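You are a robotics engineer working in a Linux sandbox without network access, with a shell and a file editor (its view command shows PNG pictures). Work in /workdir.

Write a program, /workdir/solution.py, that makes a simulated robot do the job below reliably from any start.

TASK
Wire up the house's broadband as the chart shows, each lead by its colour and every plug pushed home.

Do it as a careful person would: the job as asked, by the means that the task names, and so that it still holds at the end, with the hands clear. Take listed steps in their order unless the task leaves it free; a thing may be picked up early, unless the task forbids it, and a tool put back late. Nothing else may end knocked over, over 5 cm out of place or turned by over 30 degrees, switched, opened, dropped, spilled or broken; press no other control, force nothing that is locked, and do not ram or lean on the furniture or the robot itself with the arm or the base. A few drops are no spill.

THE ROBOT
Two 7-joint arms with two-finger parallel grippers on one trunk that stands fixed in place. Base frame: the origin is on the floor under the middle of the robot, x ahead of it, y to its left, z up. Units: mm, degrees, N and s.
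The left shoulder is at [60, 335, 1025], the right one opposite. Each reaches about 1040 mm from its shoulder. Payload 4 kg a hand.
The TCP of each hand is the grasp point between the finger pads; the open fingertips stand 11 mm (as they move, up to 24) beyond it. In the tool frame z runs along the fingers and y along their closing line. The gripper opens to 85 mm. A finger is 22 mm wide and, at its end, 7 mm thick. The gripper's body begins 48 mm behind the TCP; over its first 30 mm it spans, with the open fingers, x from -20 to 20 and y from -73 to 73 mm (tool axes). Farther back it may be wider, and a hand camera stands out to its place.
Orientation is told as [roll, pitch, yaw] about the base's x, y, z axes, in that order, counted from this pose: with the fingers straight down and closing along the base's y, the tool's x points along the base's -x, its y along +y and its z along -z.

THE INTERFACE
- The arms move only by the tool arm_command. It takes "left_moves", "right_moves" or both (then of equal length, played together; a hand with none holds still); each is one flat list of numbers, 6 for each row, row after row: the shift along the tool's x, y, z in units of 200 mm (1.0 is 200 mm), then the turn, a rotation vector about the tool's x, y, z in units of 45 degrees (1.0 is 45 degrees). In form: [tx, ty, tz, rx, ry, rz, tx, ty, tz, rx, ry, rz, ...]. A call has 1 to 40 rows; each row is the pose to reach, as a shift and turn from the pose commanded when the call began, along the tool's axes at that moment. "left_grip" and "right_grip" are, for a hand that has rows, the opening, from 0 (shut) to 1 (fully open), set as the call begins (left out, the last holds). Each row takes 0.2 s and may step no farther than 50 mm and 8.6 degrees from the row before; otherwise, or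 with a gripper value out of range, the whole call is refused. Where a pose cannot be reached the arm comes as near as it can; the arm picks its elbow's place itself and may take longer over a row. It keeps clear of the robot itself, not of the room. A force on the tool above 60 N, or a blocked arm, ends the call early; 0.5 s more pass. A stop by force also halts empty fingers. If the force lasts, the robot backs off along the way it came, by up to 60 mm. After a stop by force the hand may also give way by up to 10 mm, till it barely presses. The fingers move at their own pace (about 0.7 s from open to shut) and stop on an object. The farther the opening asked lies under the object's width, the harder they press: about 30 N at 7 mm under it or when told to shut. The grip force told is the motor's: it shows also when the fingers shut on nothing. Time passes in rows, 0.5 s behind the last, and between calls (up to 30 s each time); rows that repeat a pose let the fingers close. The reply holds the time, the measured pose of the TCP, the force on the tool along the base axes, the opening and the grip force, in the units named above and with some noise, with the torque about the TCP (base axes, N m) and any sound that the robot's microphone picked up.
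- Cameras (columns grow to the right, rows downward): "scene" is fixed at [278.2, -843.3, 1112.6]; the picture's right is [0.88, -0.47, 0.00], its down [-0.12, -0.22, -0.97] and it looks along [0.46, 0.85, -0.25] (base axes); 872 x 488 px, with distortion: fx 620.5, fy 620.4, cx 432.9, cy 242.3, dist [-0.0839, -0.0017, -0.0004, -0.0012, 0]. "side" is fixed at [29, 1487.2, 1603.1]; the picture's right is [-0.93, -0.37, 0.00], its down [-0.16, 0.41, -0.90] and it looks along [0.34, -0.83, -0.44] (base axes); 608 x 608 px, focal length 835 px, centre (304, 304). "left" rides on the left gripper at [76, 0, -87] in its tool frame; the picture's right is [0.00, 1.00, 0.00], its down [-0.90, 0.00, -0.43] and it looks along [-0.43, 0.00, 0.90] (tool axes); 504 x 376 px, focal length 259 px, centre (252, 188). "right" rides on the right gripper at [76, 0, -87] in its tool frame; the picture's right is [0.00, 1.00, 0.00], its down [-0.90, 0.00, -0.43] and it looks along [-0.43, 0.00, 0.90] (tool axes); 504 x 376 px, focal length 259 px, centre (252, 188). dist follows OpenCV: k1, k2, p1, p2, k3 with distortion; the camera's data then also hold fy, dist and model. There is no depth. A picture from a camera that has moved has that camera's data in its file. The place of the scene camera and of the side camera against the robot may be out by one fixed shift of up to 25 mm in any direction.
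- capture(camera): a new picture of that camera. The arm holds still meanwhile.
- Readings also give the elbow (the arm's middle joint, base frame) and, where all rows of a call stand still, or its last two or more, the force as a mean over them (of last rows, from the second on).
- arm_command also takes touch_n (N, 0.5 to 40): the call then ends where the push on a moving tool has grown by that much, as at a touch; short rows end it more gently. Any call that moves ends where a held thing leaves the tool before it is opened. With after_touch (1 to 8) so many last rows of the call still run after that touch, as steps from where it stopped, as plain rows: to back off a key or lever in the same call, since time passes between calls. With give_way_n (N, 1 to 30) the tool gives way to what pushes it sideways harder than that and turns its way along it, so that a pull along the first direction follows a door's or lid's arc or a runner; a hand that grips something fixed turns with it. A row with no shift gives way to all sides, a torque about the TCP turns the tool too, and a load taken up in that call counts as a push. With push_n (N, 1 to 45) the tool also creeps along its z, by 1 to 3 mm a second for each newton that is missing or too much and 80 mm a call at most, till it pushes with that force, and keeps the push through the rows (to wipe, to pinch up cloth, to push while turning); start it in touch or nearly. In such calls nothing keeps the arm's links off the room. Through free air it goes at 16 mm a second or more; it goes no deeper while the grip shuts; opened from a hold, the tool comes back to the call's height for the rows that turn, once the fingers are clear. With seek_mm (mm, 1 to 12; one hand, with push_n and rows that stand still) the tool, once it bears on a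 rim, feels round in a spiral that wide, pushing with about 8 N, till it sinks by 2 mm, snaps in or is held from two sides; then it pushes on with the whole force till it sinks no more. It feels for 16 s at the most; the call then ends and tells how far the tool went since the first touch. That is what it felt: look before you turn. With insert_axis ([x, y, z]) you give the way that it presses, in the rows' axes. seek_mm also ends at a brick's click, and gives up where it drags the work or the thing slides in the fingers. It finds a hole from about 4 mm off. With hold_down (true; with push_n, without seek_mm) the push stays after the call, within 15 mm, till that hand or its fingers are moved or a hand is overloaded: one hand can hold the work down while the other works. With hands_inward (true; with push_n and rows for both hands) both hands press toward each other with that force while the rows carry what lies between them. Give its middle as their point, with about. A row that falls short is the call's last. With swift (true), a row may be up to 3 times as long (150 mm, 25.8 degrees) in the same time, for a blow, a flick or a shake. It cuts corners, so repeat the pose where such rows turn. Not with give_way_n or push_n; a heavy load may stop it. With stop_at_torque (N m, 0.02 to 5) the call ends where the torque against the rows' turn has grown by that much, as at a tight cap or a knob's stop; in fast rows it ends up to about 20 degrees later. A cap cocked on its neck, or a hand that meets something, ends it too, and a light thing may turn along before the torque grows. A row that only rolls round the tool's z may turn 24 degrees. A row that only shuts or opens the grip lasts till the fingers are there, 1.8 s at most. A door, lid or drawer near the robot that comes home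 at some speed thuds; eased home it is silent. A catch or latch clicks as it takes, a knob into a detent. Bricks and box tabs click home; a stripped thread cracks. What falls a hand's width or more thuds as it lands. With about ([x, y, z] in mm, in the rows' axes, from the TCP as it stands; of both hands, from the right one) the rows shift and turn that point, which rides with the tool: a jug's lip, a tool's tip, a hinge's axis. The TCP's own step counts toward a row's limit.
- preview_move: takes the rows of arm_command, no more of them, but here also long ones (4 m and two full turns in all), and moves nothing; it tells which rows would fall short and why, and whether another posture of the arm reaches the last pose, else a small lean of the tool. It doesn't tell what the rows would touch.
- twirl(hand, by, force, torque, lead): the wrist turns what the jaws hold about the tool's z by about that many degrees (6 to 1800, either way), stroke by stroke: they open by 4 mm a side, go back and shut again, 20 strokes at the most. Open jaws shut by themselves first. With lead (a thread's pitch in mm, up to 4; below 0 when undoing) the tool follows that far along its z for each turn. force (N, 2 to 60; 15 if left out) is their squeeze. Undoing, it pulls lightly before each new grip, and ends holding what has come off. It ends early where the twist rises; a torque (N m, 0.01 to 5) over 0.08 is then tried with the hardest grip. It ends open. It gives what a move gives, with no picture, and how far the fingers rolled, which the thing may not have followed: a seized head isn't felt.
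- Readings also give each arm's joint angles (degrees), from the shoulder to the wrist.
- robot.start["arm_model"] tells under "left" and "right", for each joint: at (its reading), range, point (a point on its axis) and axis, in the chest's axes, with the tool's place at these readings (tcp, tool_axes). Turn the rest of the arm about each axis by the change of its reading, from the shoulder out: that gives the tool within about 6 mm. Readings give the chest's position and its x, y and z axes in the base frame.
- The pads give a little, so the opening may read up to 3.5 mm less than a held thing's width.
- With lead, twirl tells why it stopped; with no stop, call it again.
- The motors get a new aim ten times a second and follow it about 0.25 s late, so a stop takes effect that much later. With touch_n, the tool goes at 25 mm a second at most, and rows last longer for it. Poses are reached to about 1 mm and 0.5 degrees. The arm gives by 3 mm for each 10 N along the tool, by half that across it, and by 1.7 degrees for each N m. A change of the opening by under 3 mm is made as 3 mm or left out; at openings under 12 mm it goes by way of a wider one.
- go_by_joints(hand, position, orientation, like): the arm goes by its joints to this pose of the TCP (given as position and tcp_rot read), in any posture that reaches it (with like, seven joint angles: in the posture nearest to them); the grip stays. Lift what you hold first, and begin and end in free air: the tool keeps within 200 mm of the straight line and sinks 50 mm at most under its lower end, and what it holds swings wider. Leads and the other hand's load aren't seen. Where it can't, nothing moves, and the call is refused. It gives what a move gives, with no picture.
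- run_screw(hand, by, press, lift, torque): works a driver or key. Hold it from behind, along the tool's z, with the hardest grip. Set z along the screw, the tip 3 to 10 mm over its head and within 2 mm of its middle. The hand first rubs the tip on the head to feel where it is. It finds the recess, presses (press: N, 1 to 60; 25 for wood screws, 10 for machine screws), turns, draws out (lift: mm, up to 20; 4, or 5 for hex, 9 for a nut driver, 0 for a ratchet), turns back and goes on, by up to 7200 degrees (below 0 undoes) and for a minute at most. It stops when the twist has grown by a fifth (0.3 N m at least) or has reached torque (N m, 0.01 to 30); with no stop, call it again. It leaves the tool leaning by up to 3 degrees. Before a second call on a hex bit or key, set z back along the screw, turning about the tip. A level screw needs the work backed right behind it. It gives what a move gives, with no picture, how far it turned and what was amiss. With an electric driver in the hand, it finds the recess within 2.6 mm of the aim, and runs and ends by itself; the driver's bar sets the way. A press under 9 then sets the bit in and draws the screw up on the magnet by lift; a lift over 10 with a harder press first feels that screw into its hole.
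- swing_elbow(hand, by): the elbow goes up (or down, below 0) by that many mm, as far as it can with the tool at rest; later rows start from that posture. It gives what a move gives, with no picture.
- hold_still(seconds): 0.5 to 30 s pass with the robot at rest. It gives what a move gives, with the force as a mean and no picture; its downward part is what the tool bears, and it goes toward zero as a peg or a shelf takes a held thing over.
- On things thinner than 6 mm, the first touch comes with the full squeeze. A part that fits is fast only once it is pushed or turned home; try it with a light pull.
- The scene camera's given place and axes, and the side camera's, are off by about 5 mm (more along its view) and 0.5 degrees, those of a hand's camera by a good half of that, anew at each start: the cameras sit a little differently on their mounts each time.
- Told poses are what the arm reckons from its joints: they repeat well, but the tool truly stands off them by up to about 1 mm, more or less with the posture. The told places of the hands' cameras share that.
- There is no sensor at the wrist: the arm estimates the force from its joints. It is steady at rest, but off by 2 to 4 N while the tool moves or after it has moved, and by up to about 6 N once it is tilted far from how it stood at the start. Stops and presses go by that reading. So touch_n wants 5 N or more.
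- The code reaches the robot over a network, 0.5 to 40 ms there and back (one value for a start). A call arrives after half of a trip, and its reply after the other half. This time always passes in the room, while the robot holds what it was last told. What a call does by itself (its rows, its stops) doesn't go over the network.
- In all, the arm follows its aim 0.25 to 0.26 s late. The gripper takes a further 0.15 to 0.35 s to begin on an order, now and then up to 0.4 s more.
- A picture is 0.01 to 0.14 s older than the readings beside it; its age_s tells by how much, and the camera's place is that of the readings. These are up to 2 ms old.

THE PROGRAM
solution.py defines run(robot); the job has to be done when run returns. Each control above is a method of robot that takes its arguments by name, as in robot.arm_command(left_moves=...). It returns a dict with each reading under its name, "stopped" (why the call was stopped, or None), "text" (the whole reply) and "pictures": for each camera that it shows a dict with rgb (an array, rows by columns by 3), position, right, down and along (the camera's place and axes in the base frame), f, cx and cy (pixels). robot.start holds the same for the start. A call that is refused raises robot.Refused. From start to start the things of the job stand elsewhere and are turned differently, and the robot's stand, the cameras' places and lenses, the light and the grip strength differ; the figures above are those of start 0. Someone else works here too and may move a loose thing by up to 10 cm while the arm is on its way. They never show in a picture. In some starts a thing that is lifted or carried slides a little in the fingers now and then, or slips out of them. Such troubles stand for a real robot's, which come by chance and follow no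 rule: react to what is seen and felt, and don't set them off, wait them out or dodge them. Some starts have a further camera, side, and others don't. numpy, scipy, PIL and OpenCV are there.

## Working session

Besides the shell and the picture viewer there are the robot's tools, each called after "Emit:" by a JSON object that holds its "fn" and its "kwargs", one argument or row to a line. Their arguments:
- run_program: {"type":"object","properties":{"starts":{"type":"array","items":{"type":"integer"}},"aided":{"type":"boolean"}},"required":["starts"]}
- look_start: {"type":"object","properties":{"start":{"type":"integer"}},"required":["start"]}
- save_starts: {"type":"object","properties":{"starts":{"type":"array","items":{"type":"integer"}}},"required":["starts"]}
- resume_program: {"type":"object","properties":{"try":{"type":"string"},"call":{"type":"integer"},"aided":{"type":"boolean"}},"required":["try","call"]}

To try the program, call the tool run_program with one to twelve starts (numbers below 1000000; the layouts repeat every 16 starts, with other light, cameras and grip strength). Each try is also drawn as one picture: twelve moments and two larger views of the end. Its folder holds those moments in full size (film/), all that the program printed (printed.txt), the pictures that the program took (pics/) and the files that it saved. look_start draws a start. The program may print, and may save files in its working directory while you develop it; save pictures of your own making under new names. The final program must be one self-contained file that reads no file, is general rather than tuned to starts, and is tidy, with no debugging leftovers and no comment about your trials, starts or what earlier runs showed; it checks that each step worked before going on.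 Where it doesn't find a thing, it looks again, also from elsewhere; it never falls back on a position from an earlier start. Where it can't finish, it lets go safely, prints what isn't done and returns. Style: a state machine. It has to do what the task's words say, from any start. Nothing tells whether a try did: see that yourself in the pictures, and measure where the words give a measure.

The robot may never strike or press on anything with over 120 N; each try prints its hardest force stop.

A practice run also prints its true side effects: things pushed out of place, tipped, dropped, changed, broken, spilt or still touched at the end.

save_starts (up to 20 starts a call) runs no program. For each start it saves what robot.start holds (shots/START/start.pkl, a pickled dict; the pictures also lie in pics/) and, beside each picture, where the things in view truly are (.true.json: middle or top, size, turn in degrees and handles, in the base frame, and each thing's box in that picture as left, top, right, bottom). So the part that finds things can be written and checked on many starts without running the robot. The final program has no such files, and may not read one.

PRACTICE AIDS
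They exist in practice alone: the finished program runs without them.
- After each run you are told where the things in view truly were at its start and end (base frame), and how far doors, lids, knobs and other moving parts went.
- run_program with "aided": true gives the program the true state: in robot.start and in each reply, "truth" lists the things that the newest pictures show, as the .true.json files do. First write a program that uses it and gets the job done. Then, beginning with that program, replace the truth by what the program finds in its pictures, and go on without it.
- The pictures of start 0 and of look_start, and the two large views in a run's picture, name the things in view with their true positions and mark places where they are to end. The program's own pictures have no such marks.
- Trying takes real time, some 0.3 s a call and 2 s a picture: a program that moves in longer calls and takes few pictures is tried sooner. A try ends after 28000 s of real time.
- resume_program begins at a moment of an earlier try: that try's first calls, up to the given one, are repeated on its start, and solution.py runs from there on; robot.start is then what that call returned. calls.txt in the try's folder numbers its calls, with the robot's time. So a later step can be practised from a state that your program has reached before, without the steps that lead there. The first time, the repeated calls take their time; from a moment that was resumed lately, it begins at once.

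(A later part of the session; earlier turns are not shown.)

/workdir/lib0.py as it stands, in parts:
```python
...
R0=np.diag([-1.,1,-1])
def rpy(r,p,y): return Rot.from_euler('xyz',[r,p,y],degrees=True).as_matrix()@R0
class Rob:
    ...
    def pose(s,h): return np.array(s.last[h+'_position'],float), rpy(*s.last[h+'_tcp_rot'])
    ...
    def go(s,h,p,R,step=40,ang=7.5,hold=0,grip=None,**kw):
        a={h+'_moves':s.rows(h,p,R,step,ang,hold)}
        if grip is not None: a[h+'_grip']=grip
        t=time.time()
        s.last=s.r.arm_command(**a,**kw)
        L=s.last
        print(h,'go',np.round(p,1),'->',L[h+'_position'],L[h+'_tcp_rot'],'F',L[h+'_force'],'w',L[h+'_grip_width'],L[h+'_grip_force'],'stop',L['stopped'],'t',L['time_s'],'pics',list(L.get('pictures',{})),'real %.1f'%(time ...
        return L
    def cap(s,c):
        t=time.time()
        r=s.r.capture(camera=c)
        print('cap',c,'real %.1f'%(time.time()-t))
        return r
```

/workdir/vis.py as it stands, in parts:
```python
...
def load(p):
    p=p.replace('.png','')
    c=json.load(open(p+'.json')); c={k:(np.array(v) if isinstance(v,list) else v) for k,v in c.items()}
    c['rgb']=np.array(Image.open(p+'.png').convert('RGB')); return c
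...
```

View /workdir/view/a.png

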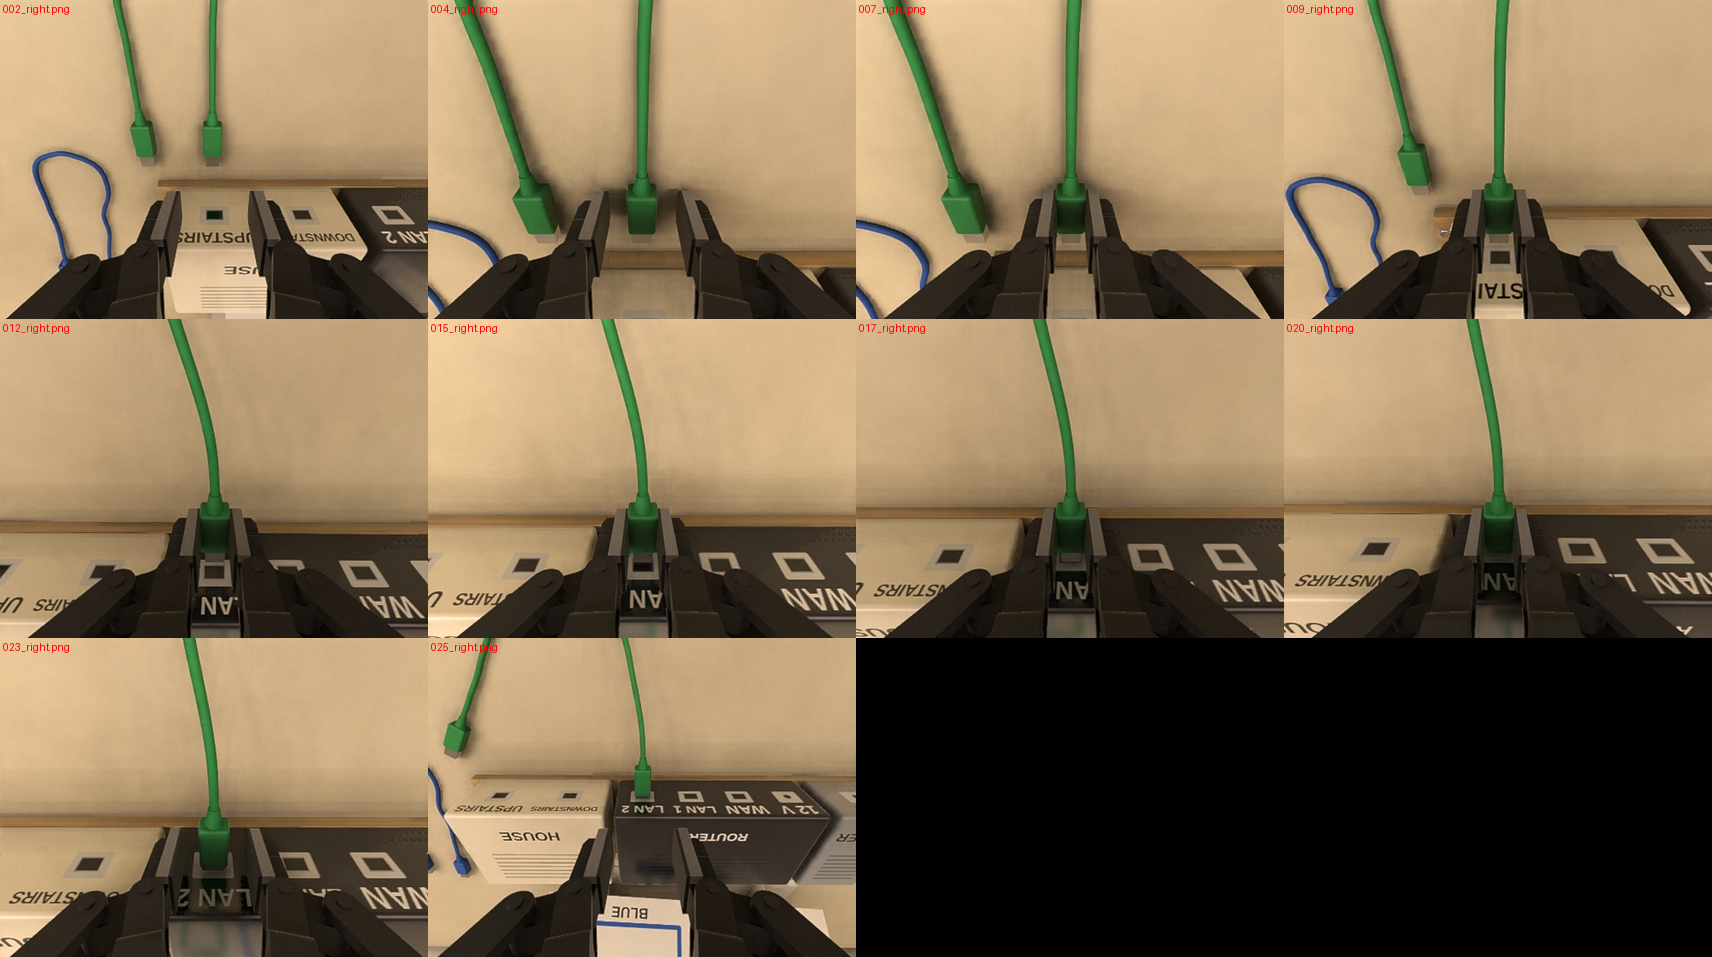

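View /workdir/view/b.png

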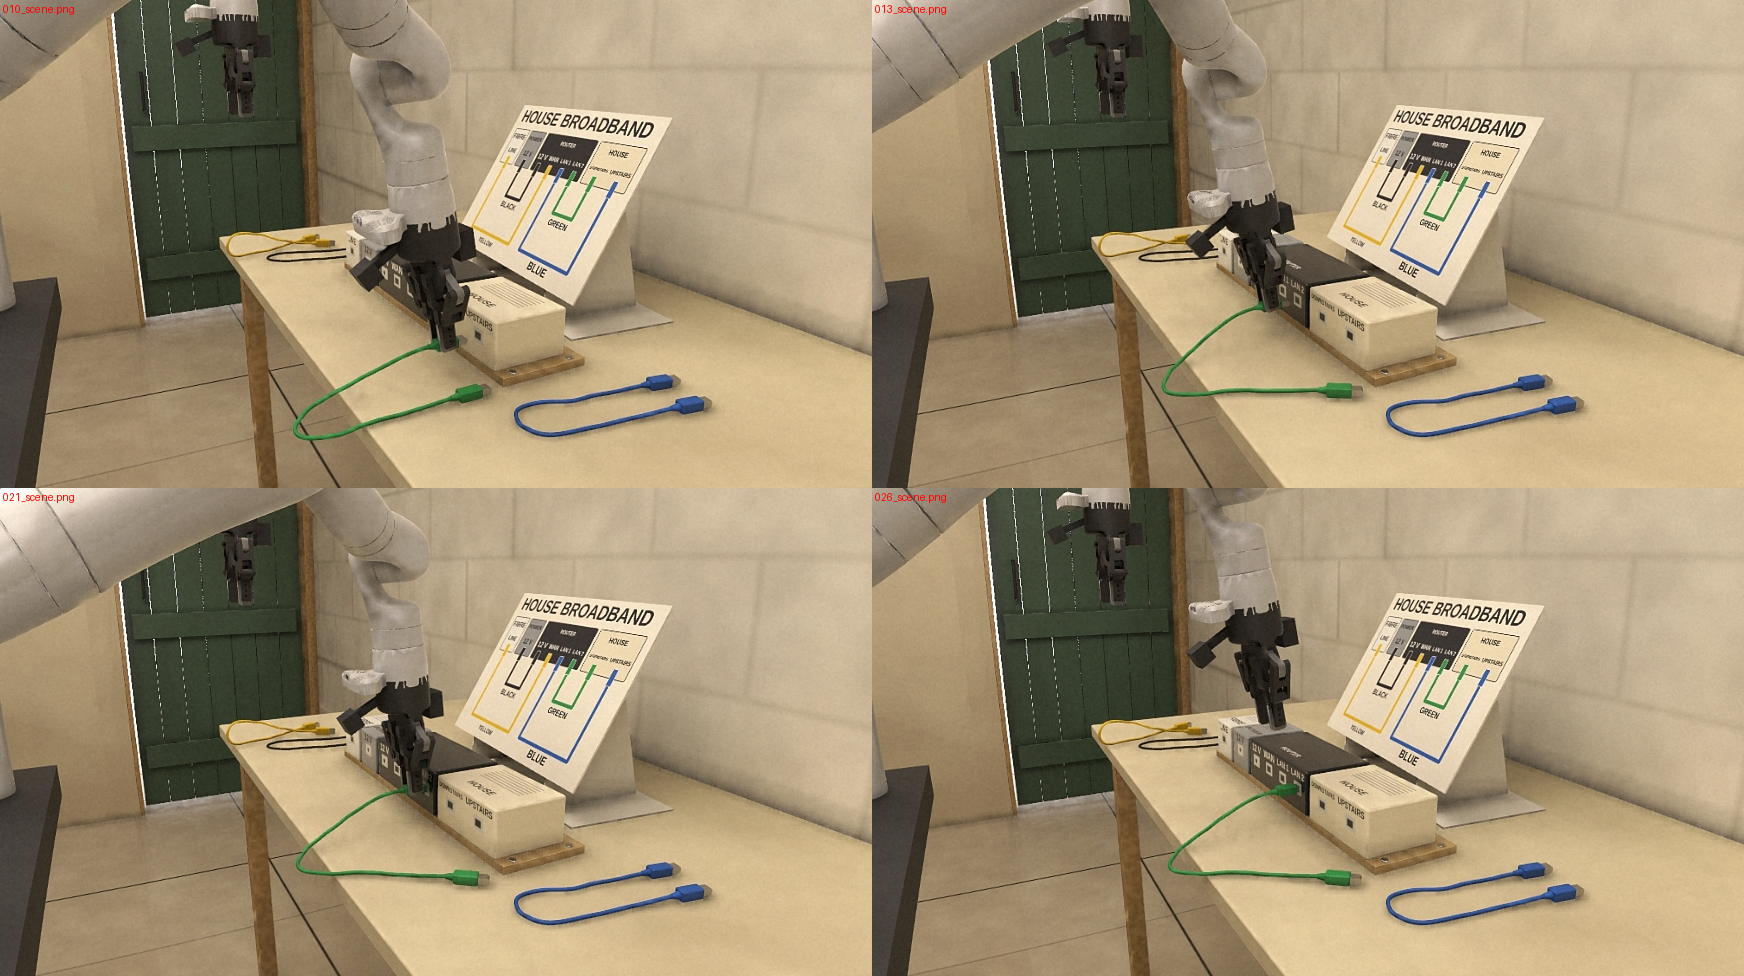

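```bash
cd /workdir; cat runs/003_start0/calls.txt | tr '\n' ';'; cat lib0.py > solution.py; cat >> solution.py <<'EOF'
def tr(r,col):
    return [(t['centre'],t['yaw'],t['tilt']) for t in r['truth'] if t['name']==col+' plug']
def run(robot):
    b=Rob(robot)
    h='right'
    b.last=robot.hold_still(seconds=0.5)
    R=rpy(0,-10,0)
    ax=R.T@[1,0,0]
    for k in range(14):
        d=ax*2.0/200
        L=b.last=robot.arm_command(right_moves=[*d,0,0,0]*3)
        print(k,L['right_position'],L['right_tcp_rot'],L['right_force'],L['right_moment'],L['stopped'],[l for l in L['text'].split('\n') if not l.startswith(('left','right','chest','time'))])
        r=robot.capture(camera=h); print('    ',tr(r,'green'))
        if L['right_force'][0]<-42: break
    p,_=b.pose(h)
    b.go(h,p-[3,0,0],R,grip=0.4,hold=3); b.cap(h)
    b.go(h,p+[-20,0,80],R)
    b.go(h,[755,-78,870],rpy(0,0,0)); r=b.cap(h); print(tr(r,'green'))
EOF
```

```text
1 2.5 s arm_command;2 2.5 s capture;3 4.0 s arm_command;4 4.0 s capture;5 5.5 s arm_command;6 5.5 s capture;7 6.6 s arm_command;8 6.6 s capture;9 6.7 s capture;10 9.2 s arm_command;11 9.2 s capture;12 9.2 s capture;13 9.9 s arm_command;14 9.9 s capture;15 11.6 s arm_command;16 11.6 s capture;17 14.7 s arm_command;18 14.7 s capture;19 14.7 s capture;20 16.0 s arm_command;21 16.1 s capture;22 17.2 s arm_command;23 17.2 s capture;24 17.2 s capture;
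```

Emit:
{"fn": "resume_program", "kwargs": {
  "try": "003_start0",
  "call": 13,
  "aided": true
}}

```text
start 0: the program ran to its end; ended at 31 s after 34 calls; force stops 0; side effects: none; picture: runs/004_start0/film.png
truly, at the start (base frame, mm): yellow lead middle [571.0, 457.0, 760.0]; yellow plug middle [680.0, 505.0, 748.0], turned -157.0 degrees; yellow plug middle [694.0, 447.0, 749.0], turned -5.0 degrees; black lead middle [643.0, 387.0, 743.0]; black plug middle [765.0, 380.0, 746.0], turned -106.0 degrees; black plug middle [747.0, 325.0, 746.0], turned -107.0 degrees; blue lead middle [729.0, -376.0, 743.0]; blue plug middle [853.0, -372.0, 746.0], turned -102.0 degrees; blue plug middle [841.0, -429.0, 746.0], turned -102.0 degrees; green lead middle [513.0, -255.0, 742.0]; green plug middle [633.0, -226.0, 746.0], turned -90.0 degrees; green plug middle [633.0, -284.0, 746.0], turned -90.0 degrees
truly, at the end (base frame, mm): yellow lead middle [571.0, 457.0, 760.0]; yellow plug middle [680.0, 505.0, 748.0], turned -157.0 degrees; yellow plug middle [694.0, 447.0, 749.0], turned -5.0 degrees; black lead middle [643.0, 387.0, 743.0]; black plug middle [765.0, 380.0, 746.0], turned -106.0 degrees; black plug middle [747.0, 325.0, 746.0], turned -107.0 degrees; blue lead middle [729.0, -376.0, 743.0]; blue plug middle [853.0, -372.0, 746.0], turned -102.0 degrees; blue plug middle [841.0, -429.0, 746.0], turned -102.0 degrees; green lead middle [543.0, -149.0, 754.0]; green plug middle [666.0, -77.0, 788.0], turned -90.0 degrees; green plug middle [634.0, -275.0, 746.0], turned -128.0 degrees; wiring chart middle [964.0, -13.0, 898.0], turned -96.0 degrees
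0.7, -1.2] [0.21, 0.02, -0.02] None []
     [([654.0, -77.0, 787.0], -90.0, 90), ([634.0, -276.0, 746.0], -125.0, 90)]
3 [648.9, -77.8, 808.3] [0.1, -10.0, 0.1] [0.7, -0.6, 0.7] [0.27, 0.08, -0.03] None []
     [([656.0, -77.0, 788.0], -90.0, 90), ([634.0, -276.0, 746.0], -125.0, 90)]
4 [649.8, -77.8, 808.5] [0.0, -9.9, 0.1] [-2.3, -1.3, 1.5] [0.19, 0.08, -0.03] None []
     [([657.0, -77.0, 788.0], -90.0, 90), ([634.0, -276.0, 746.0], -125.0, 90)]
5 [651.6, -77.8, 808.5] [0.0, -9.8, 0.1] [-1.5, -0.7, 1.4] [0.14, 0.17, -0.04] None []
     [([658.0, -77.0, 788.0], -90.0, 90), ([634.0, -276.0, 746.0], -125.0, 90)]
6 [653.2, -77.9, 808.5] [0.0, -9.8, 0.1] [-2.8, -1.1, 2.0] [0.03, 0.22, -0.01] None []
     [([660.0, -77.0, 788.0], -90.0, 90), ([634.0, -276.0, 746.0], -126.0, 90)]
7 [653.3, -77.8, 808.6] [-0.1, -9.6, 0.0] [-6.0, -2.6, 3.1] [0.09, 0.25, -0.03] None []
     [([660.0, -77.0, 788.0], -90.0, 90), ([634.0, -276.0, 746.0], -126.0, 90)]
8 [654.4, -77.8, 808.8] [-0.1, -9.5, 0.0] [-8.5, -3.2, 4.5] [0.05, 0.29, -0.01] None []
     [([661.0, -77.0, 788.0], -90.0, 90), ([634.0, -276.0, 746.0], -126.0, 90)]
9 [654.5, -77.8, 808.9] [-0.2, -9.3, 0.1] [-11.3, -3.5, 5.4] [0.05, 0.32, -0.01] None []
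     [([661.0, -77.0, 788.0], -90.0, 89), ([634.0, -276.0, 746.0], -126.0, 90)]
10 [657.0, -78.0, 808.9] [-0.2, -9.3, 0.1] [-10.8, -3.6, 4.3] [0.14, 0.22, 0.04] None []
     [([664.0, -77.0, 788.0], -90.0, 89), ([634.0, -276.0, 746.0], -127.0, 90)]
11 [659.7, -77.8, 808.7] [-0.1, -9.4, 0.1] [-8.6, -3.4, 3.9] [0.17, 0.3, 0.04] None ['heard: snap']
     [([666.0, -77.0, 788.0], -90.0, 90), ([634.0, -275.0, 746.0], -128.0, 90)]
12 [659.8, -77.6, 808.8] [-0.3, -9.2, 0.0] [-14.3, -5.4, 5.6] [0.16, 0.28, -0.06] None []
     [([666.0, -77.0, 788.0], -90.0, 89), ([634.0, -275.0, 746.0], -128.0, 90)]
13 [659.8, -77.6, 808.8] [-0.3, -9.2, 0.0] [-16.0, -5.2, 5.9] [0.12, 0.27, -0.07] None []
     [([666.0, -77.0, 788.0], -90.0, 89), ([634.0, -275.0, 746.0], -128.0, 90)]
right go [656.8 -77.6 808.8] -> [665.4, -77.9, 807.5] [0.7, -10.5, 0.1] F [0.8, -0.9, -2.2] w 34.1 0.1 stop None t 28.0 pics [] real 2.8
cap right real 0.7
right go [639.8 -77.6 888.8] -> [639.9, -77.6, 888.9] [-0.2, -10.3, -0.2] F [1.6, -1.1, -2.4] w 34.1 0.1 stop None t 29.1 pics [] real 2.1
right go [755 -78 870] -> [739.2, -77.6, 871.8] [0.0, -1.4, 0.1] F [0.7, -2.1, -2.0] w 34.1 0.0 stop None t 31.0 pics [] real 3.6
cap right real 0.4
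[([666.0, -77.0, 788.0], -90.0, 90), ([634.0, -275.0, 746.0], -128.0, 90)]
```

```bash
cd /workdir
cat > kin.py <<'EOF'
import numpy as np
from scipy.spatial.transform import Rotation as Rot
from lib0 import rpy
class Arm:
    def __init__(s,start,h):
        m=start['arm_model'][h]; s.at=np.array(m['at']); s.rng=np.array(m['range']); c=np.array(start['chest position'])
        s.pt=np.array(m['point'])+c; s.ax=np.array(m['axis']); s.ax/=np.linalg.norm(s.ax,axis=1)[:,None]
        s.tcp=np.array(m['tcp'])+c; s.R=np.array(m['tool_axes']).T
    def fk(s,q):
        R=np.eye(3);t=np.zeros(3);P=[];A=[]
        for i in range(7):
            P.append(R@s.pt[i]+t);A.append(R@s.ax[i])
            Q=Rot.from_rotvec(A[-1]*np.radians(q[i]-s.at[i])).as_matrix()
            R=Q@R;t=Q@(t-P[-1])+P[-1]
        return R@s.tcp+t,R@s.R,np.array(P),np.array(A)
    def ik(s,p,R,q,swivel,n=60):
        from scipy.optimize import least_squares
        def f(q):
            t,Q,P,A=s.fk(q)
            u=P[5]-P[1];u/=np.linalg.norm(u); e=P[3]-P[1]; up=np.array([0,0,1.]);up-=u*(up@u);up/=np.linalg.norm(up); out=np.cross(up,u)*np.sign(P[1][1])
            sw=np.degrees(np.arctan2(e@out,e@up))
            return np.r_[t-p,Rot.from_matrix(R.T@Q).as_rotvec(degrees=True)*3,sw-swivel]
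        r=least_squares(f,q); return r.x,np.linalg.norm(r.fun)
EOF
python3 - <<'EOF'
from kin import *
import pickle
np.set_printoptions(suppress=True,precision=0,linewidth=150)
for i in range(16):
    d=pickle.load(open(f'shots/{i}/start.pkl','rb')); print(i,d['left_joint angles'],d['right_joint angles'])
d=pickle.load(open('shots/0/start.pkl','rb'))
A=Arm(d,'right')
print(A.fk([4.7, 59.9, -45.0, 71.0, 51.4, 59.5, 123.9])[0],'vs 648.7, -77.5, 808.2')
q0=np.array([4.7, 59.9, -45.0, 71.0, 51.4, 59.5, 123.9])
for p,yaw in [((900,-407,766),35),((880,-491,766),38),((880,-491,766),-38),((630,-497,766),-30),((630,-497,766),38),((620,-300,766),-100),((620,-300,766),-150),((620,-200,766),80),((660,-28,808),-10),((760,30,808),10),((660,-300,808),10)]:
    for sw in (20,45,65):
        q,e=A.ik(np.array(p),rpy(0,-25,yaw),q0,sw); print(p,yaw,sw,q,round(e),end=' | ')
    print()
EOF
```

```text
0 [-2.4, 19.9, -21.5, 81.9, 7.3, 79.6, 160.9] [-31.8, 20.8, -72.9, 84.9, 19.8, 88.7, 139.4]
1 [-49.8, 5.2, -1.8, 94.1, 0.1, 80.7, -132.0] [-2.2, 15.4, -35.9, 76.9, 9.0, 90.5, 147.3]
2 [-2.3, 23.1, -44.6, 84.5, 16.3, 79.1, 136.9] [-38.4, 34.8, -83.0, 81.8, 34.6, 92.7, 138.7]
3 [-8.1, 32.4, -48.3, 76.0, 23.9, 81.9, 141.0] [-36.6, 19.2, -74.9, 86.8, 18.7, 88.0, 141.8]
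4 [-39.8, 5.1, 4.4, 94.5, -0.4, 80.4, -135.7] [-29.2, 27.8, -63.3, 82.3, 24.9, 84.6, 146.3]
5 [-39.8, 5.0, 4.4, 93.1, -0.4, 82.0, -135.8] [-41.5, 5.0, 2.7, 93.8, -0.3, 81.2, -135.8]
6 [-4.2, 31.2, -41.0, 77.1, 20.2, 79.0, 143.6] [-50.4, 4.6, -2.2, 87.3, 0.2, 88.0, -131.9]
7 [-8.9, 12.9, -38.4, 84.6, 8.0, 85.2, 150.5] [-4.4, 30.1, -40.7, 75.1, 19.3, 81.8, 144.8]
8 [-41.1, 5.6, 3.0, 96.7, -0.3, 77.8, -135.8] [-19.5, 30.7, -55.1, 84.4, 25.3, 78.0, 142.9]
9 [2.5, 11.8, -24.2, 84.6, 4.8, 84.7, 153.3] [-4.1, 18.2, -40.9, 82.8, 11.9, 83.4, 143.3]
10 [-33.2, 20.7, -57.6, 80.4, 17.2, 88.2, 156.9] [7.6, 22.9, -32.7, 83.6, 12.5, 77.2, 139.0]
11 [7.0, 17.9, -29.3, 74.4, 8.7, 89.8, 144.9] [-47.7, 33.3, -86.3, 87.4, 33.3, 90.1, 142.1]
12 [5.4, 19.9, -32.6, 80.8, 10.7, 82.2, 142.2] [-3.5, 14.9, -36.1, 80.0, 8.7, 87.9, 147.9]
13 [-38.2, 23.1, 15.0, 80.5, -6.0, 77.2, -126.6] [-28.2, 4.8, 12.7, 95.3, -1.0, 80.0, -138.9]
14 [5.6, 15.9, -27.5, 78.1, 7.3, 87.7, 147.6] [2.8, 17.0, -32.7, 76.7, 9.1, 89.0, 145.4]
15 [7.9, 14.5, -22.8, 76.3, 5.6, 90.3, 150.0] [-24.6, 18.6, -61.1, 89.4, 16.4, 81.6, 142.2]
[648. -77. 808.] vs 648.7, -77.5, 808.2
(900, -407, 766) 35 20 [ -10.   88.  111.    1. -129.   73.  228.] 7 | (900, -407, 766) 35 45 [ -10.   88.  111.    1. -129.   73.  228.] 7 | (900, -407, 766) 35 65 [ -10.   88.  111.    1. -129.   73.  228.] 7 | 
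(880, -491, 766) 38 20 [ -17.   88.  110.    1. -131.   75.  237.] 11 | (880, -491, 766) 38 45 [ -17.   88.  110.    1. -131.   75.  237.] 11 | (880, -491, 766) 38 65 [ -17.   88.  110.    1. -131.   75.  237.] 11 | 
(880, -491, 766) -38 20 [ -9.  80. -17.  22.  34.  60. 139.] 0 | (880, -491, 766) -38 45 [-12.  82. -43.  21.  61.  64. 135.] 0 | (880, -491, 766) -38 65 [-14.  85. -64.  21.  82.  68. 133.] 0 | 
(630, -497, 766) -30 20 [-29.  50. -25. 102.  79.  25.  94.] 0 | (630, -497, 766) -30 45 [-44.  61. -53. 101.  94.  47.  91.] 0 | (630, -497, 766) -30 65 [-50.  73. -71. 101. 102.  64.  94.] 0 | 
(630, -497, 766) 38 20 [-42.  54. -24.  89. 172. -30.  73.] 0 | (630, -497, 766) 38 45 [-55.  64. -51.  88.  39.  35. 217.] 0 | (630, -497, 766) 38 65 [-61.  74. -69.  88.  63.  47. 202.] 0 | 
(620, -300, 766) -100 20 [  5.  61. -22.  70.  44.  72.  40.] 0 | (620, -300, 766) -100 45 [ -6.  69. -48.  69.  65.  85.  31.] 0 | (620, -300, 766) -100 65 [-11.  77. -68.  69.  80.  97.  26.] 0 | 
(620, -300, 766) -150 20 [  2.  71. -20.  44.  26.  92.  12.] 0 | (620, -300, 766) -150 45 [ -5.  76. -46.  44.  48.  98.   4.] 0 | (620, -300, 766) -150 65 [ -8.  81. -65.  44.  65. 105.  -1.] 0 | 
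(620, -200, 766) 80 20 [-13.  55. -24.  87.  -9.  37. 267.] 0 | (620, -200, 766) 80 45 [-26.  64. -51.  86.  31.  40. 237.] 0 | (620, -200, 766) 80 65 [-32.  75. -69.  86.  55.  51. 220.] 0 | 
(660, -28, 808) -10 20 [ 22.  54. -24.  77.  55.  45.  98.] 0 | (660, -28, 808) -10 45 [ 10.  63. -51.  77.  78.  62.  89.] 0 | (660, -28, 808) -10 65 [  5.  72. -70.  76.  93.  76.  88.] 0 | 
(760, 30, 808) 10 20 [ 23.  65. -21.  50.  37.  47. 141.] 0 | (760, 30, 808) 10 45 [ 16.  71. -47.  49.  65.  56. 131.] 0 | (760, 30, 808) 10 65 [ 12.  77. -67.  49.  85.  66. 128.] 0 | 
(660, -300, 808) 10 20 [-17.  46. -27. 100.  51.  19. 145.] 0 | (660, -300, 808) 10 45 [-31.  57. -56.  99.  81.  39. 126.] 0 | (660, -300, 808) 10 65 [-37.  69. -74.  99.  92.  56. 124.] 0 | 
```

```bash
cd /workdir; cat lib0.py > solution.py; grep -v "from lib0" kin.py >> solution.py; cat >> solution.py <<'EOF'
def ang(R): return [float(x) for x in Rot.from_matrix(R@R0.T).as_euler('xyz',degrees=True)]
def run(robot):
    np.set_printoptions(suppress=True,precision=0,linewidth=150)
    b=Rob(robot)
    h='right'
    A=Arm(robot.start,h)
    p=np.array([520,-400,1000.]);R=rpy(0,-25,0)
    q,e=A.ik(p,R,np.array([-30,50,-60,100,80,60,120.]),60); q2=q+[0,0,0,0,-180,-2*q[5],-180]
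    print(q,q2,e)
    try:
        b.last=robot.go_by_joints(hand=h,position=list(p),orientation=ang(R),like=list(q2)); print('direct ok',b.last['text'])
    except robot.Refused as ex:
        print('refused',ex)
        qa=np.array([-20,15,-10,100,80,0,120.]); qb=qa+[0,0,0,0,-180,0,-180]
        for qq in (qa,qb,q2):
            t,Q,_,_=A.fk(qq)
            try:
                b.last=robot.go_by_joints(hand=h,position=list(t),orientation=ang(Q),like=list(qq)); print(t,b.last['right_joint angles'],b.last['time_s'])
            except robot.Refused as ex: print('refused',qq,ex)
    for p,pi,yaw in [((630,-497,860),-30,38),((900,-407,860),-38,35),((880,-491,860),-38,-38),((620,-300,860),-20,-110),((620,-200,860),-20,80),((660,-28,880),-25,-10),((760,30,880),-25,10),((660,-300,880),-25,10)]:
        b.go(h,p,rpy(0,pi,yaw)); print('     ',b.last['right_joint angles'],b.last['right_elbow'])
    print(robot.preview_move(right_moves=[0,0,0,0,0,2, 0,0,0,0,0,-3,-3,0,0,0,0,0]))
EOF
```

```text
(no output)
```

Emit:
{"fn": "run_program", "kwargs": {
  "starts": [0,5]
}}

```text
start 0: the program ran to its end; ended at 32 s after 10 calls; force stops 0; side effects: none; picture: runs/005_start0/film.png
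truly, at the start (base frame, mm): yellow lead middle [571.0, 457.0, 760.0]; yellow plug middle [680.0, 505.0, 748.0], turned -157.0 degrees; yellow plug middle [694.0, 447.0, 749.0], turned -5.0 degrees; black lead middle [643.0, 387.0, 743.0]; black plug middle [765.0, 380.0, 746.0], turned -106.0 degrees; black plug middle [747.0, 325.0, 746.0], turned -107.0 degrees; blue lead middle [729.0, -376.0, 743.0]; blue plug middle [853.0, -372.0, 746.0], turned -102.0 degrees; blue plug middle [841.0, -429.0, 746.0], turned -102.0 degrees; green lead middle [513.0, -255.0, 742.0]; green plug middle [633.0, -226.0, 746.0], turned -90.0 degrees; green plug middle [633.0, -284.0, 746.0], turned -90.0 degrees
truly, at the end (base frame, mm): yellow lead middle [571.0, 457.0, 760.0]; yellow plug middle [680.0, 505.0, 748.0], turned -157.0 degrees; yellow plug middle [694.0, 447.0, 749.0], turned -5.0 degrees; black lead middle [643.0, 387.0, 743.0]; black plug middle [765.0, 380.0, 746.0], turned -106.0 degrees; black plug middle [747.0, 325.0, 746.0], turned -107.0 degrees; blue lead middle [729.0, -376.0, 743.0]; blue plug middle [853.0, -372.0, 746.0], turned -102.0 degrees; blue plug middle [841.0, -429.0, 746.0], turned -102.0 degrees; green lead middle [513.0, -255.0, 742.0]; green plug middle [633.0, -226.0, 746.0], turned -90.0 degrees; green plug middle [633.0, -284.0, 746.0], turned -90.0 degrees; wiring chart middle [964.0, -13.0, 898.0], turned -96.0 degrees
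, 1421.1]
right_position: [519.7, -400.1, 999.5]
right_tcp_rot: [0.1, -25.2, -0.1]
right_force: [1.9, -0.3, -0.2]
right_moment: [0.17, 0.04, -0.09]
right_grip_width: 85.2
right_grip_force: 0.1
right_joint angles: [-69.0, 43.0, -95.3, 110.4, -118.2, -59.8, -45.4]
right_elbow: [149.9, -598.0, 1337.1]
chest position: [0.0, 0.0, 1024.7]
chest axes: [[1.0, 0.0, 0.0], [0.0, 1.0, 0.0], [0.0, 0.0, 1.0]]
right go [ 630 -497  860] -> [630.0, -496.4, 859.8] [0.0, -30.0, 38.2] F [1.1, -2.0, -1.3] w 85.2 0.1 stop None t 13.3 pics [] real 4.2
      [-65.5, 82.6, -96.4, 87.6, -105.3, -67.7, 16.4] [220.8, -714.0, 1085.0]
right go [ 900 -407  860] -> [900.5, -408.4, 859.0] [0.2, -37.6, 34.7] F [1.4, -1.6, -0.6] w 85.2 0.0 stop None t 15.5 pics [] real 4.1
      [-25.1, 85.9, -97.0, 25.6, -107.7, -66.0, 37.8] [434.0, -519.0, 1061.1]
right go [ 880 -491  860] -> [879.8, -491.4, 860.4] [0.3, -38.2, -38.3] F [1.9, 0.0, 0.0] w 85.2 0.1 stop None t 18.1 pics [] real 5.1
      [-16.0, 68.3, -39.1, 46.4, -106.4, -53.7, -67.0] [433.0, -443.9, 1184.1]
right go [ 620 -300  860] -> [619.4, -299.7, 860.8] [0.0, -20.2, -109.7] F [1.4, -1.0, -1.4] w 85.2 0.0 stop None t 20.8 pics [] real 5.5
      [-3.8, 56.6, -37.4, 64.2, -134.7, -85.3, -144.5] [408.0, -360.0, 1260.1]
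right go [ 620 -200  860] -> [620.1, -268.3, 860.4] [-0.1, -20.3, -166.5] F [1.0, -1.3, -2.2] w 85.2 0.1 stop None t 23.2 pics [] real 4.8
      [6.1, 60.8, -3.7, 44.2, -175.1, -95.4, -175.5] [425.0, -296.0, 1231.2]
right go [660 -28 880] -> [659.9, -27.8, 880.1] [0.1, -25.2, -9.8] F [2.1, 0.3, -0.5] w 85.2 0.0 stop None t 27.9 pics [] real 7.7
      [20.8, 48.6, -26.8, 74.5, -129.7, -52.1, -75.3] [356.0, -224.1, 1305.1]
right go [760  30 880] -> [760.3, 29.1, 879.6] [0.1, -24.9, 9.7] F [1.6, -1.1, -1.6] w 85.2 0.0 stop None t 29.2 pics [] real 2.3
      [17.1, 65.0, -44.4, 45.3, -123.0, -61.6, -43.3] [425.0, -225.0, 1207.0]
right go [ 660 -300  880] -> [660.5, -298.7, 880.1] [0.0, -25.0, 10.1] F [0.9, -0.5, -1.5] w 85.2 0.1 stop None t 32.3 pics [] real 5.9
      [-28.9, 45.2, -49.8, 96.4, -122.6, -36.1, -37.0] [315.0, -479.2, 1325.1]
{'stopped': None, 'text': 'right hand would fall short: row 3 (row 3: joint 4 at its end (1 is at the shoulder); short by 352.0 mm and 79.0 degrees; no clear posture reaches the last pose from here)', 'right hand would fall short': 'row 3 (row 3: joint 4 at its end (1 is at the shoulder); short by 352.0 mm and 79.0 degrees; no clear posture reaches the last pose from here)', 'pictures': {}}

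start 5: the program ran to its end; ended at 29 s after 10 calls; force stops 0; side effects: none; picture: runs/005_start5/film.png
truly, at the start (base frame, mm): yellow lead middle [750.0, 396.0, 743.0]; yellow plug middle [831.0, 490.0, 746.0], turned -54.0 degrees; yellow plug middle [865.0, 443.0, 746.0], turned -54.0 degrees; black lead middle [609.0, 375.0, 744.0]; black plug middle [731.0, 382.0, 747.0], turned -101.0 degrees; black plug middle [721.0, 325.0, 746.0], turned -101.0 degrees; blue lead middle [739.0, -490.0, 743.0]; blue plug middle [859.0, -457.0, 746.0], turned -88.0 degrees; blue plug middle [861.0, -515.0, 746.0], turned -88.0 degrees; green lead middle [586.0, -363.0, 743.0]; green plug middle [699.0, -312.0, 746.0], turned -79.0 degrees; green plug middle [710.0, -369.0, 746.0], turned -79.0 degrees
truly, at the end (base frame, mm): yellow lead middle [750.0, 396.0, 743.0]; yellow plug middle [831.0, 490.0, 746.0], turned -54.0 degrees; yellow plug middle [865.0, 443.0, 746.0], turned -54.0 degrees; black lead middle [609.0, 375.0, 744.0]; black plug middle [731.0, 382.0, 747.0], turned -101.0 degrees; black plug middle [721.0, 325.0, 746.0], turned -101.0 degrees; blue lead middle [739.0, -490.0, 743.0]; blue plug middle [859.0, -457.0, 746.0], turned -88.0 degrees; blue plug middle [861.0, -515.0, 746.0], turned -88.0 degrees; green lead middle [586.0, -363.0, 743.0]; green plug middle [699.0, -312.0, 746.0], turned -79.0 degrees; green plug middle [710.0, -369.0, 746.0], turned -79.0 degrees
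444.1]
right_position: [519.9, -400.2, 1000.1]
right_tcp_rot: [-0.1, -25.0, 0.1]
right_force: [-0.2, -1.3, 1.8]
right_moment: [0.2, 0.02, 0.05]
right_grip_width: 85.3
right_grip_force: 0.0
right_joint angles: [-68.6, 43.4, -95.7, 110.2, -117.8, -60.7, -45.6]
right_elbow: [152.0, -600.0, 1335.1]
chest position: [0.1, 0.1, 1024.9]
chest axes: [[1.0, 0.0, 0.0], [0.0, 1.0, 0.0], [0.0, 0.0, 1.0]]
right go [ 630 -497  860] -> [630.3, -496.9, 859.2] [0.4, -30.3, 38.1] F [0.7, -2.7, 2.3] w 85.3 0.1 stop None t 10.3 pics [] real 3.6
      [-65.5, 82.9, -96.6, 87.2, -105.6, -67.8, 16.9] [221.0, -715.1, 1082.9]
right go [ 900 -407  860] -> [900.1, -408.0, 860.0] [-0.2, -37.7, 34.8] F [2.0, -1.1, 0.6] w 85.3 0.0 stop None t 12.6 pics [] real 4.4
      [-25.6, 85.9, -97.1, 27.0, -107.1, -65.6, 36.8] [433.0, -521.9, 1061.1]
right go [ 880 -491  860] -> [879.7, -491.7, 859.3] [0.1, -38.0, -38.0] F [0.8, -3.0, 0.3] w 85.3 0.0 stop None t 15.3 pics [] real 4.2
      [-16.2, 68.7, -39.9, 46.1, -106.0, -54.1, -66.5] [433.1, -445.1, 1182.0]
right go [ 620 -300  860] -> [620.4, -299.3, 860.0] [0.4, -20.2, -110.4] F [-2.1, -3.7, -0.6] w 85.3 0.0 stop None t 17.8 pics [] real 4.3
      [-3.4, 56.5, -36.8, 64.1, -135.0, -85.1, -145.0] [407.8, -358.1, 1259.8]
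right go [ 620 -200  860] -> [621.4, -267.8, 860.2] [-0.1, -20.2, -166.3] F [-3.1, -2.8, 1.2] w 85.3 0.0 stop None t 20.2 pics [] real 4.9
      [6.4, 60.8, -3.1, 44.0, -175.5, -95.4, -175.1] [425.0, -295.0, 1229.9]
right go [660 -28 880] -> [660.9, -27.8, 880.0] [-0.2, -24.9, -10.0] F [-0.1, -1.2, 2.6] w 85.3 0.1 stop None t 24.9 pics [] real 7.5
      [21.2, 48.9, -26.3, 73.5, -130.6, -52.8, -74.6] [356.0, -221.9, 1303.0]
right go [760  30 880] -> [759.2, 29.1, 879.8] [-0.1, -25.2, 9.8] F [-0.1, -1.5, 1.0] w 85.3 0.2 stop None t 26.2 pics [] real 2.7
      [17.2, 64.5, -43.5, 46.1, -123.5, -60.8, -43.7] [422.9, -225.0, 1210.0]
right go [ 660 -300  880] -> [661.0, -300.0, 879.4] [0.4, -25.3, 10.0] F [0.2, -2.3, 3.0] w 85.3 0.0 stop None t 28.5 pics [] real 4.0
      [-29.1, 45.1, -49.3, 96.6, -123.2, -35.1, -36.5] [313.2, -480.0, 1325.0]
{'stopped': None, 'text': 'right hand would fall short: row 3 (row 3: joint 4 at its end (1 is at the shoulder); short by 352.0 mm and 79.0 degrees; no clear posture reaches the last pose from here)', 'right hand would fall short': 'row 3 (row 3: joint 4 at its end (1 is at the shoulder); short by 352.0 mm and 79.0 degrees; no clear posture reaches the last pose from here)', 'pictures': {}}
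```

```bash
cd /workdir; ls runs; for d in $(ls -d runs/* | tail -2); do grep -v "^left\|^chest" $d/printed.txt | cut -c1-900; done
```

```text
002_start0
003_start0
004_start0
005_start0
005_start5
[-68.  46. -97. 110.  64.  63. 133.] [ -68.   46.  -97.  110. -116.  -63.  -47.] 5.9418639608527035e-12
direct ok time_s: 11.4
right_position: [519.7, -400.1, 999.5]
right_tcp_rot: [0.1, -25.2, -0.1]
right_force: [1.9, -0.3, -0.2]
right_moment: [0.17, 0.04, -0.09]
right_grip_width: 85.2
right_grip_force: 0.1
right_joint angles: [-69.0, 43.0, -95.3, 110.4, -118.2, -59.8, -45.4]
right_elbow: [149.9, -598.0, 1337.1]
right go [ 630 -497  860] -> [630.0, -496.4, 859.8] [0.0, -30.0, 38.2] F [1.1, -2.0, -1.3] w 85.2 0.1 stop None t 13.3 pics [] real 4.2
      [-65.5, 82.6, -96.4, 87.6, -105.3, -67.7, 16.4] [220.8, -714.0, 1085.0]
right go [ 900 -407  860] -> [900.5, -408.4, 859.0] [0.2, -37.6, 34.7] F [1.4, -1.6, -0.6] w 85.2 0.0 stop None t 15.5 pics [] real 4.1
      [-25.1, 85.9, -97.0, 25.6, -107.7, -66.0, 37.8] [434.0, -519.0, 1061.1]
right go [ 880 -491  860] -> [879.8, -491.4, 860.4] [0.3, -38.2, -38.3] F [1.9, 0.0, 0.0] w 85.2 0.1 stop None t 18.1 pics [] real 5.1
      [-16.0, 68.3, -39.1, 46.4, -106.4, -53.7, -67.0] [433.0, -443.9, 1184.1]
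right go [ 620 -300  860] -> [619.4, -299.7, 860.8] [0.0, -20.2, -109.7] F [1.4, -1.0, -1.4] w 85.2 0.0 stop None t 20.8 pics [] real 5.5
      [-3.8, 56.6, -37.4, 64.2, -134.7, -85.3, -144.5] [408.0, -360.0, 1260.1]
right go [ 620 -200  860] -> [620.1, -268.3, 860.4] [-0.1, -20.3, -166.5] F [1.0, -1.3, -2.2] w 85.2 0.1 stop None t 23.2 pics [] real 4.8
      [6.1, 60.8, -3.7, 44.2, -175.1, -95.4, -175.5] [425.0, -296.0, 1231.2]
right go [660 -28 880] -> [659.9, -27.8, 880.1] [0.1, -25.2, -9.8] F [2.1, 0.3, -0.5] w 85.2 0.0 stop None t 27.9 pics [] real 7.7
      [20.8, 48.6, -26.8, 74.5, -129.7, -52.1, -75.3] [356.0, -224.1, 1305.1]
right go [760  30 880] -> [760.3, 29.1, 879.6] [0.1, -24.9, 9.7] F [1.6, -1.1, -1.6] w 85.2 0.0 stop None t 29.2 pics [] real 2.3
      [17.1, 65.0, -44.4, 45.3, -123.0, -61.6, -43.3] [425.0, -225.0, 1207.0]
right go [ 660 -300  880] -> [660.5, -298.7, 880.1] [0.0, -25.0, 10.1] F [0.9, -0.5, -1.5] w 85.2 0.1 stop None t 32.3 pics [] real 5.9
      [-28.9, 45.2, -49.8, 96.4, -122.6, -36.1, -37.0] [315.0, -479.2, 1325.1]
{'stopped': None, 'text': 'right hand would fall short: row 3 (row 3: joint 4 at its end (1 is at the shoulder); short by 352.0 mm and 79.0 degrees; no clear posture reaches the last pose from here)', 'right hand would fall short': 'row 3 (row 3: joint 4 at its end (1 is at the shoulder); short by 352.0 mm and 79.0 degrees; no clear posture reaches the last pose from here)', 'pictures': {}}
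[-68.  46. -98. 110.  64.  63. 133.] [ -68.   46.  -98.  110. -116.  -63.  -47.] 3.0104783490094413e-12
direct ok time_s: 8.6
right_position: [519.9, -400.2, 1000.1]
right_tcp_rot: [-0.1, -25.0, 0.1]
right_force: [-0.2, -1.3, 1.8]
right_moment: [0.2, 0.02, 0.05]
right_grip_width: 85.3
right_grip_force: 0.0
right_joint angles: [-68.6, 43.4, -95.7, 110.2, -117.8, -60.7, -45.6]
right_elbow: [152.0, -600.0, 1335.1]
right go [ 630 -497  860] -> [630.3, -496.9, 859.2] [0.4, -30.3, 38.1] F [0.7, -2.7, 2.3] w 85.3 0.1 stop None t 10.3 pics [] real 3.6
      [-65.5, 82.9, -96.6, 87.2, -105.6, -67.8, 16.9] [221.0, -715.1, 1082.9]
right go [ 900 -407  860] -> [900.1, -408.0, 860.0] [-0.2, -37.7, 34.8] F [2.0, -1.1, 0.6] w 85.3 0.0 stop None t 12.6 pics [] real 4.4
      [-25.6, 85.9, -97.1, 27.0, -107.1, -65.6, 36.8] [433.0, -521.9, 1061.1]
right go [ 880 -491  860] -> [879.7, -491.7, 859.3] [0.1, -38.0, -38.0] F [0.8, -3.0, 0.3] w 85.3 0.0 stop None t 15.3 pics [] real 4.2
      [-16.2, 68.7, -39.9, 46.1, -106.0, -54.1, -66.5] [433.1, -445.1, 1182.0]
right go [ 620 -300  860] -> [620.4, -299.3, 860.0] [0.4, -20.2, -110.4] F [-2.1, -3.7, -0.6] w 85.3 0.0 stop None t 17.8 pics [] real 4.3
      [-3.4, 56.5, -36.8, 64.1, -135.0, -85.1, -145.0] [407.8, -358.1, 1259.8]
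right go [ 620 -200  860] -> [621.4, -267.8, 860.2] [-0.1, -20.2, -166.3] F [-3.1, -2.8, 1.2] w 85.3 0.0 stop None t 20.2 pics [] real 4.9
      [6.4, 60.8, -3.1, 44.0, -175.5, -95.4, -175.1] [425.0, -295.0, 1229.9]
right go [660 -28 880] -> [660.9, -27.8, 880.0] [-0.2, -24.9, -10.0] F [-0.1, -1.2, 2.6] w 85.3 0.1 stop None t 24.9 pics [] real 7.5
      [21.2, 48.9, -26.3, 73.5, -130.6, -52.8, -74.6] [356.0, -221.9, 1303.0]
right go [760  30 880] -> [759.2, 29.1, 879.8] [-0.1, -25.2, 9.8] F [-0.1, -1.5, 1.0] w 85.3 0.2 stop None t 26.2 pics [] real 2.7
      [17.2, 64.5, -43.5, 46.1, -123.5, -60.8, -43.7] [422.9, -225.0, 1210.0]
right go [ 660 -300  880] -> [661.0, -300.0, 879.4] [0.4, -25.3, 10.0] F [0.2, -2.3, 3.0] w 85.3 0.0 stop None t 28.5 pics [] real 4.0
      [-29.1, 45.1, -49.3, 96.6, -123.2, -35.1, -36.5] [313.2, -480.0, 1325.0]
{'stopped': None, 'text': 'right hand would fall short: row 3 (row 3: joint 4 at its end (1 is at the shoulder); short by 352.0 mm and 79.0 degrees; no clear posture reaches the last pose from here)', 'right hand would fall short': 'row 3 (row 3: joint 4 at its end (1 is at the shoulder); short by 352.0 mm and 79.0 degrees; no clear posture reaches the last pose from here)', 'pictures': {}}
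```

```bash
cd /workdir
cat lib0.py > solution.py; cat >> solution.py <<'EOF'
def run(robot):
    b=Rob(robot)
    for h,s in (('right',-1),('left',1)):
        b.last=robot.go_by_joints(hand=h,position=[520,400*s,1020],orientation=[0,-15,0],like=[-68,46,-97,110,-116,-63,-47])
        print(b.last[h+'_joint angles'],b.last['time_s'])
        b.cap(h)
        b.go(h,[700,400*s,930],rpy(0,-12,0)); b.cap(h)
        b.go(h,[560,60*s,950],rpy(0,-25,0)); b.cap(h)
        b.go(h,[520,400*s,1020],rpy(0,-15,0))
EOF
```

```text
(no output)
```

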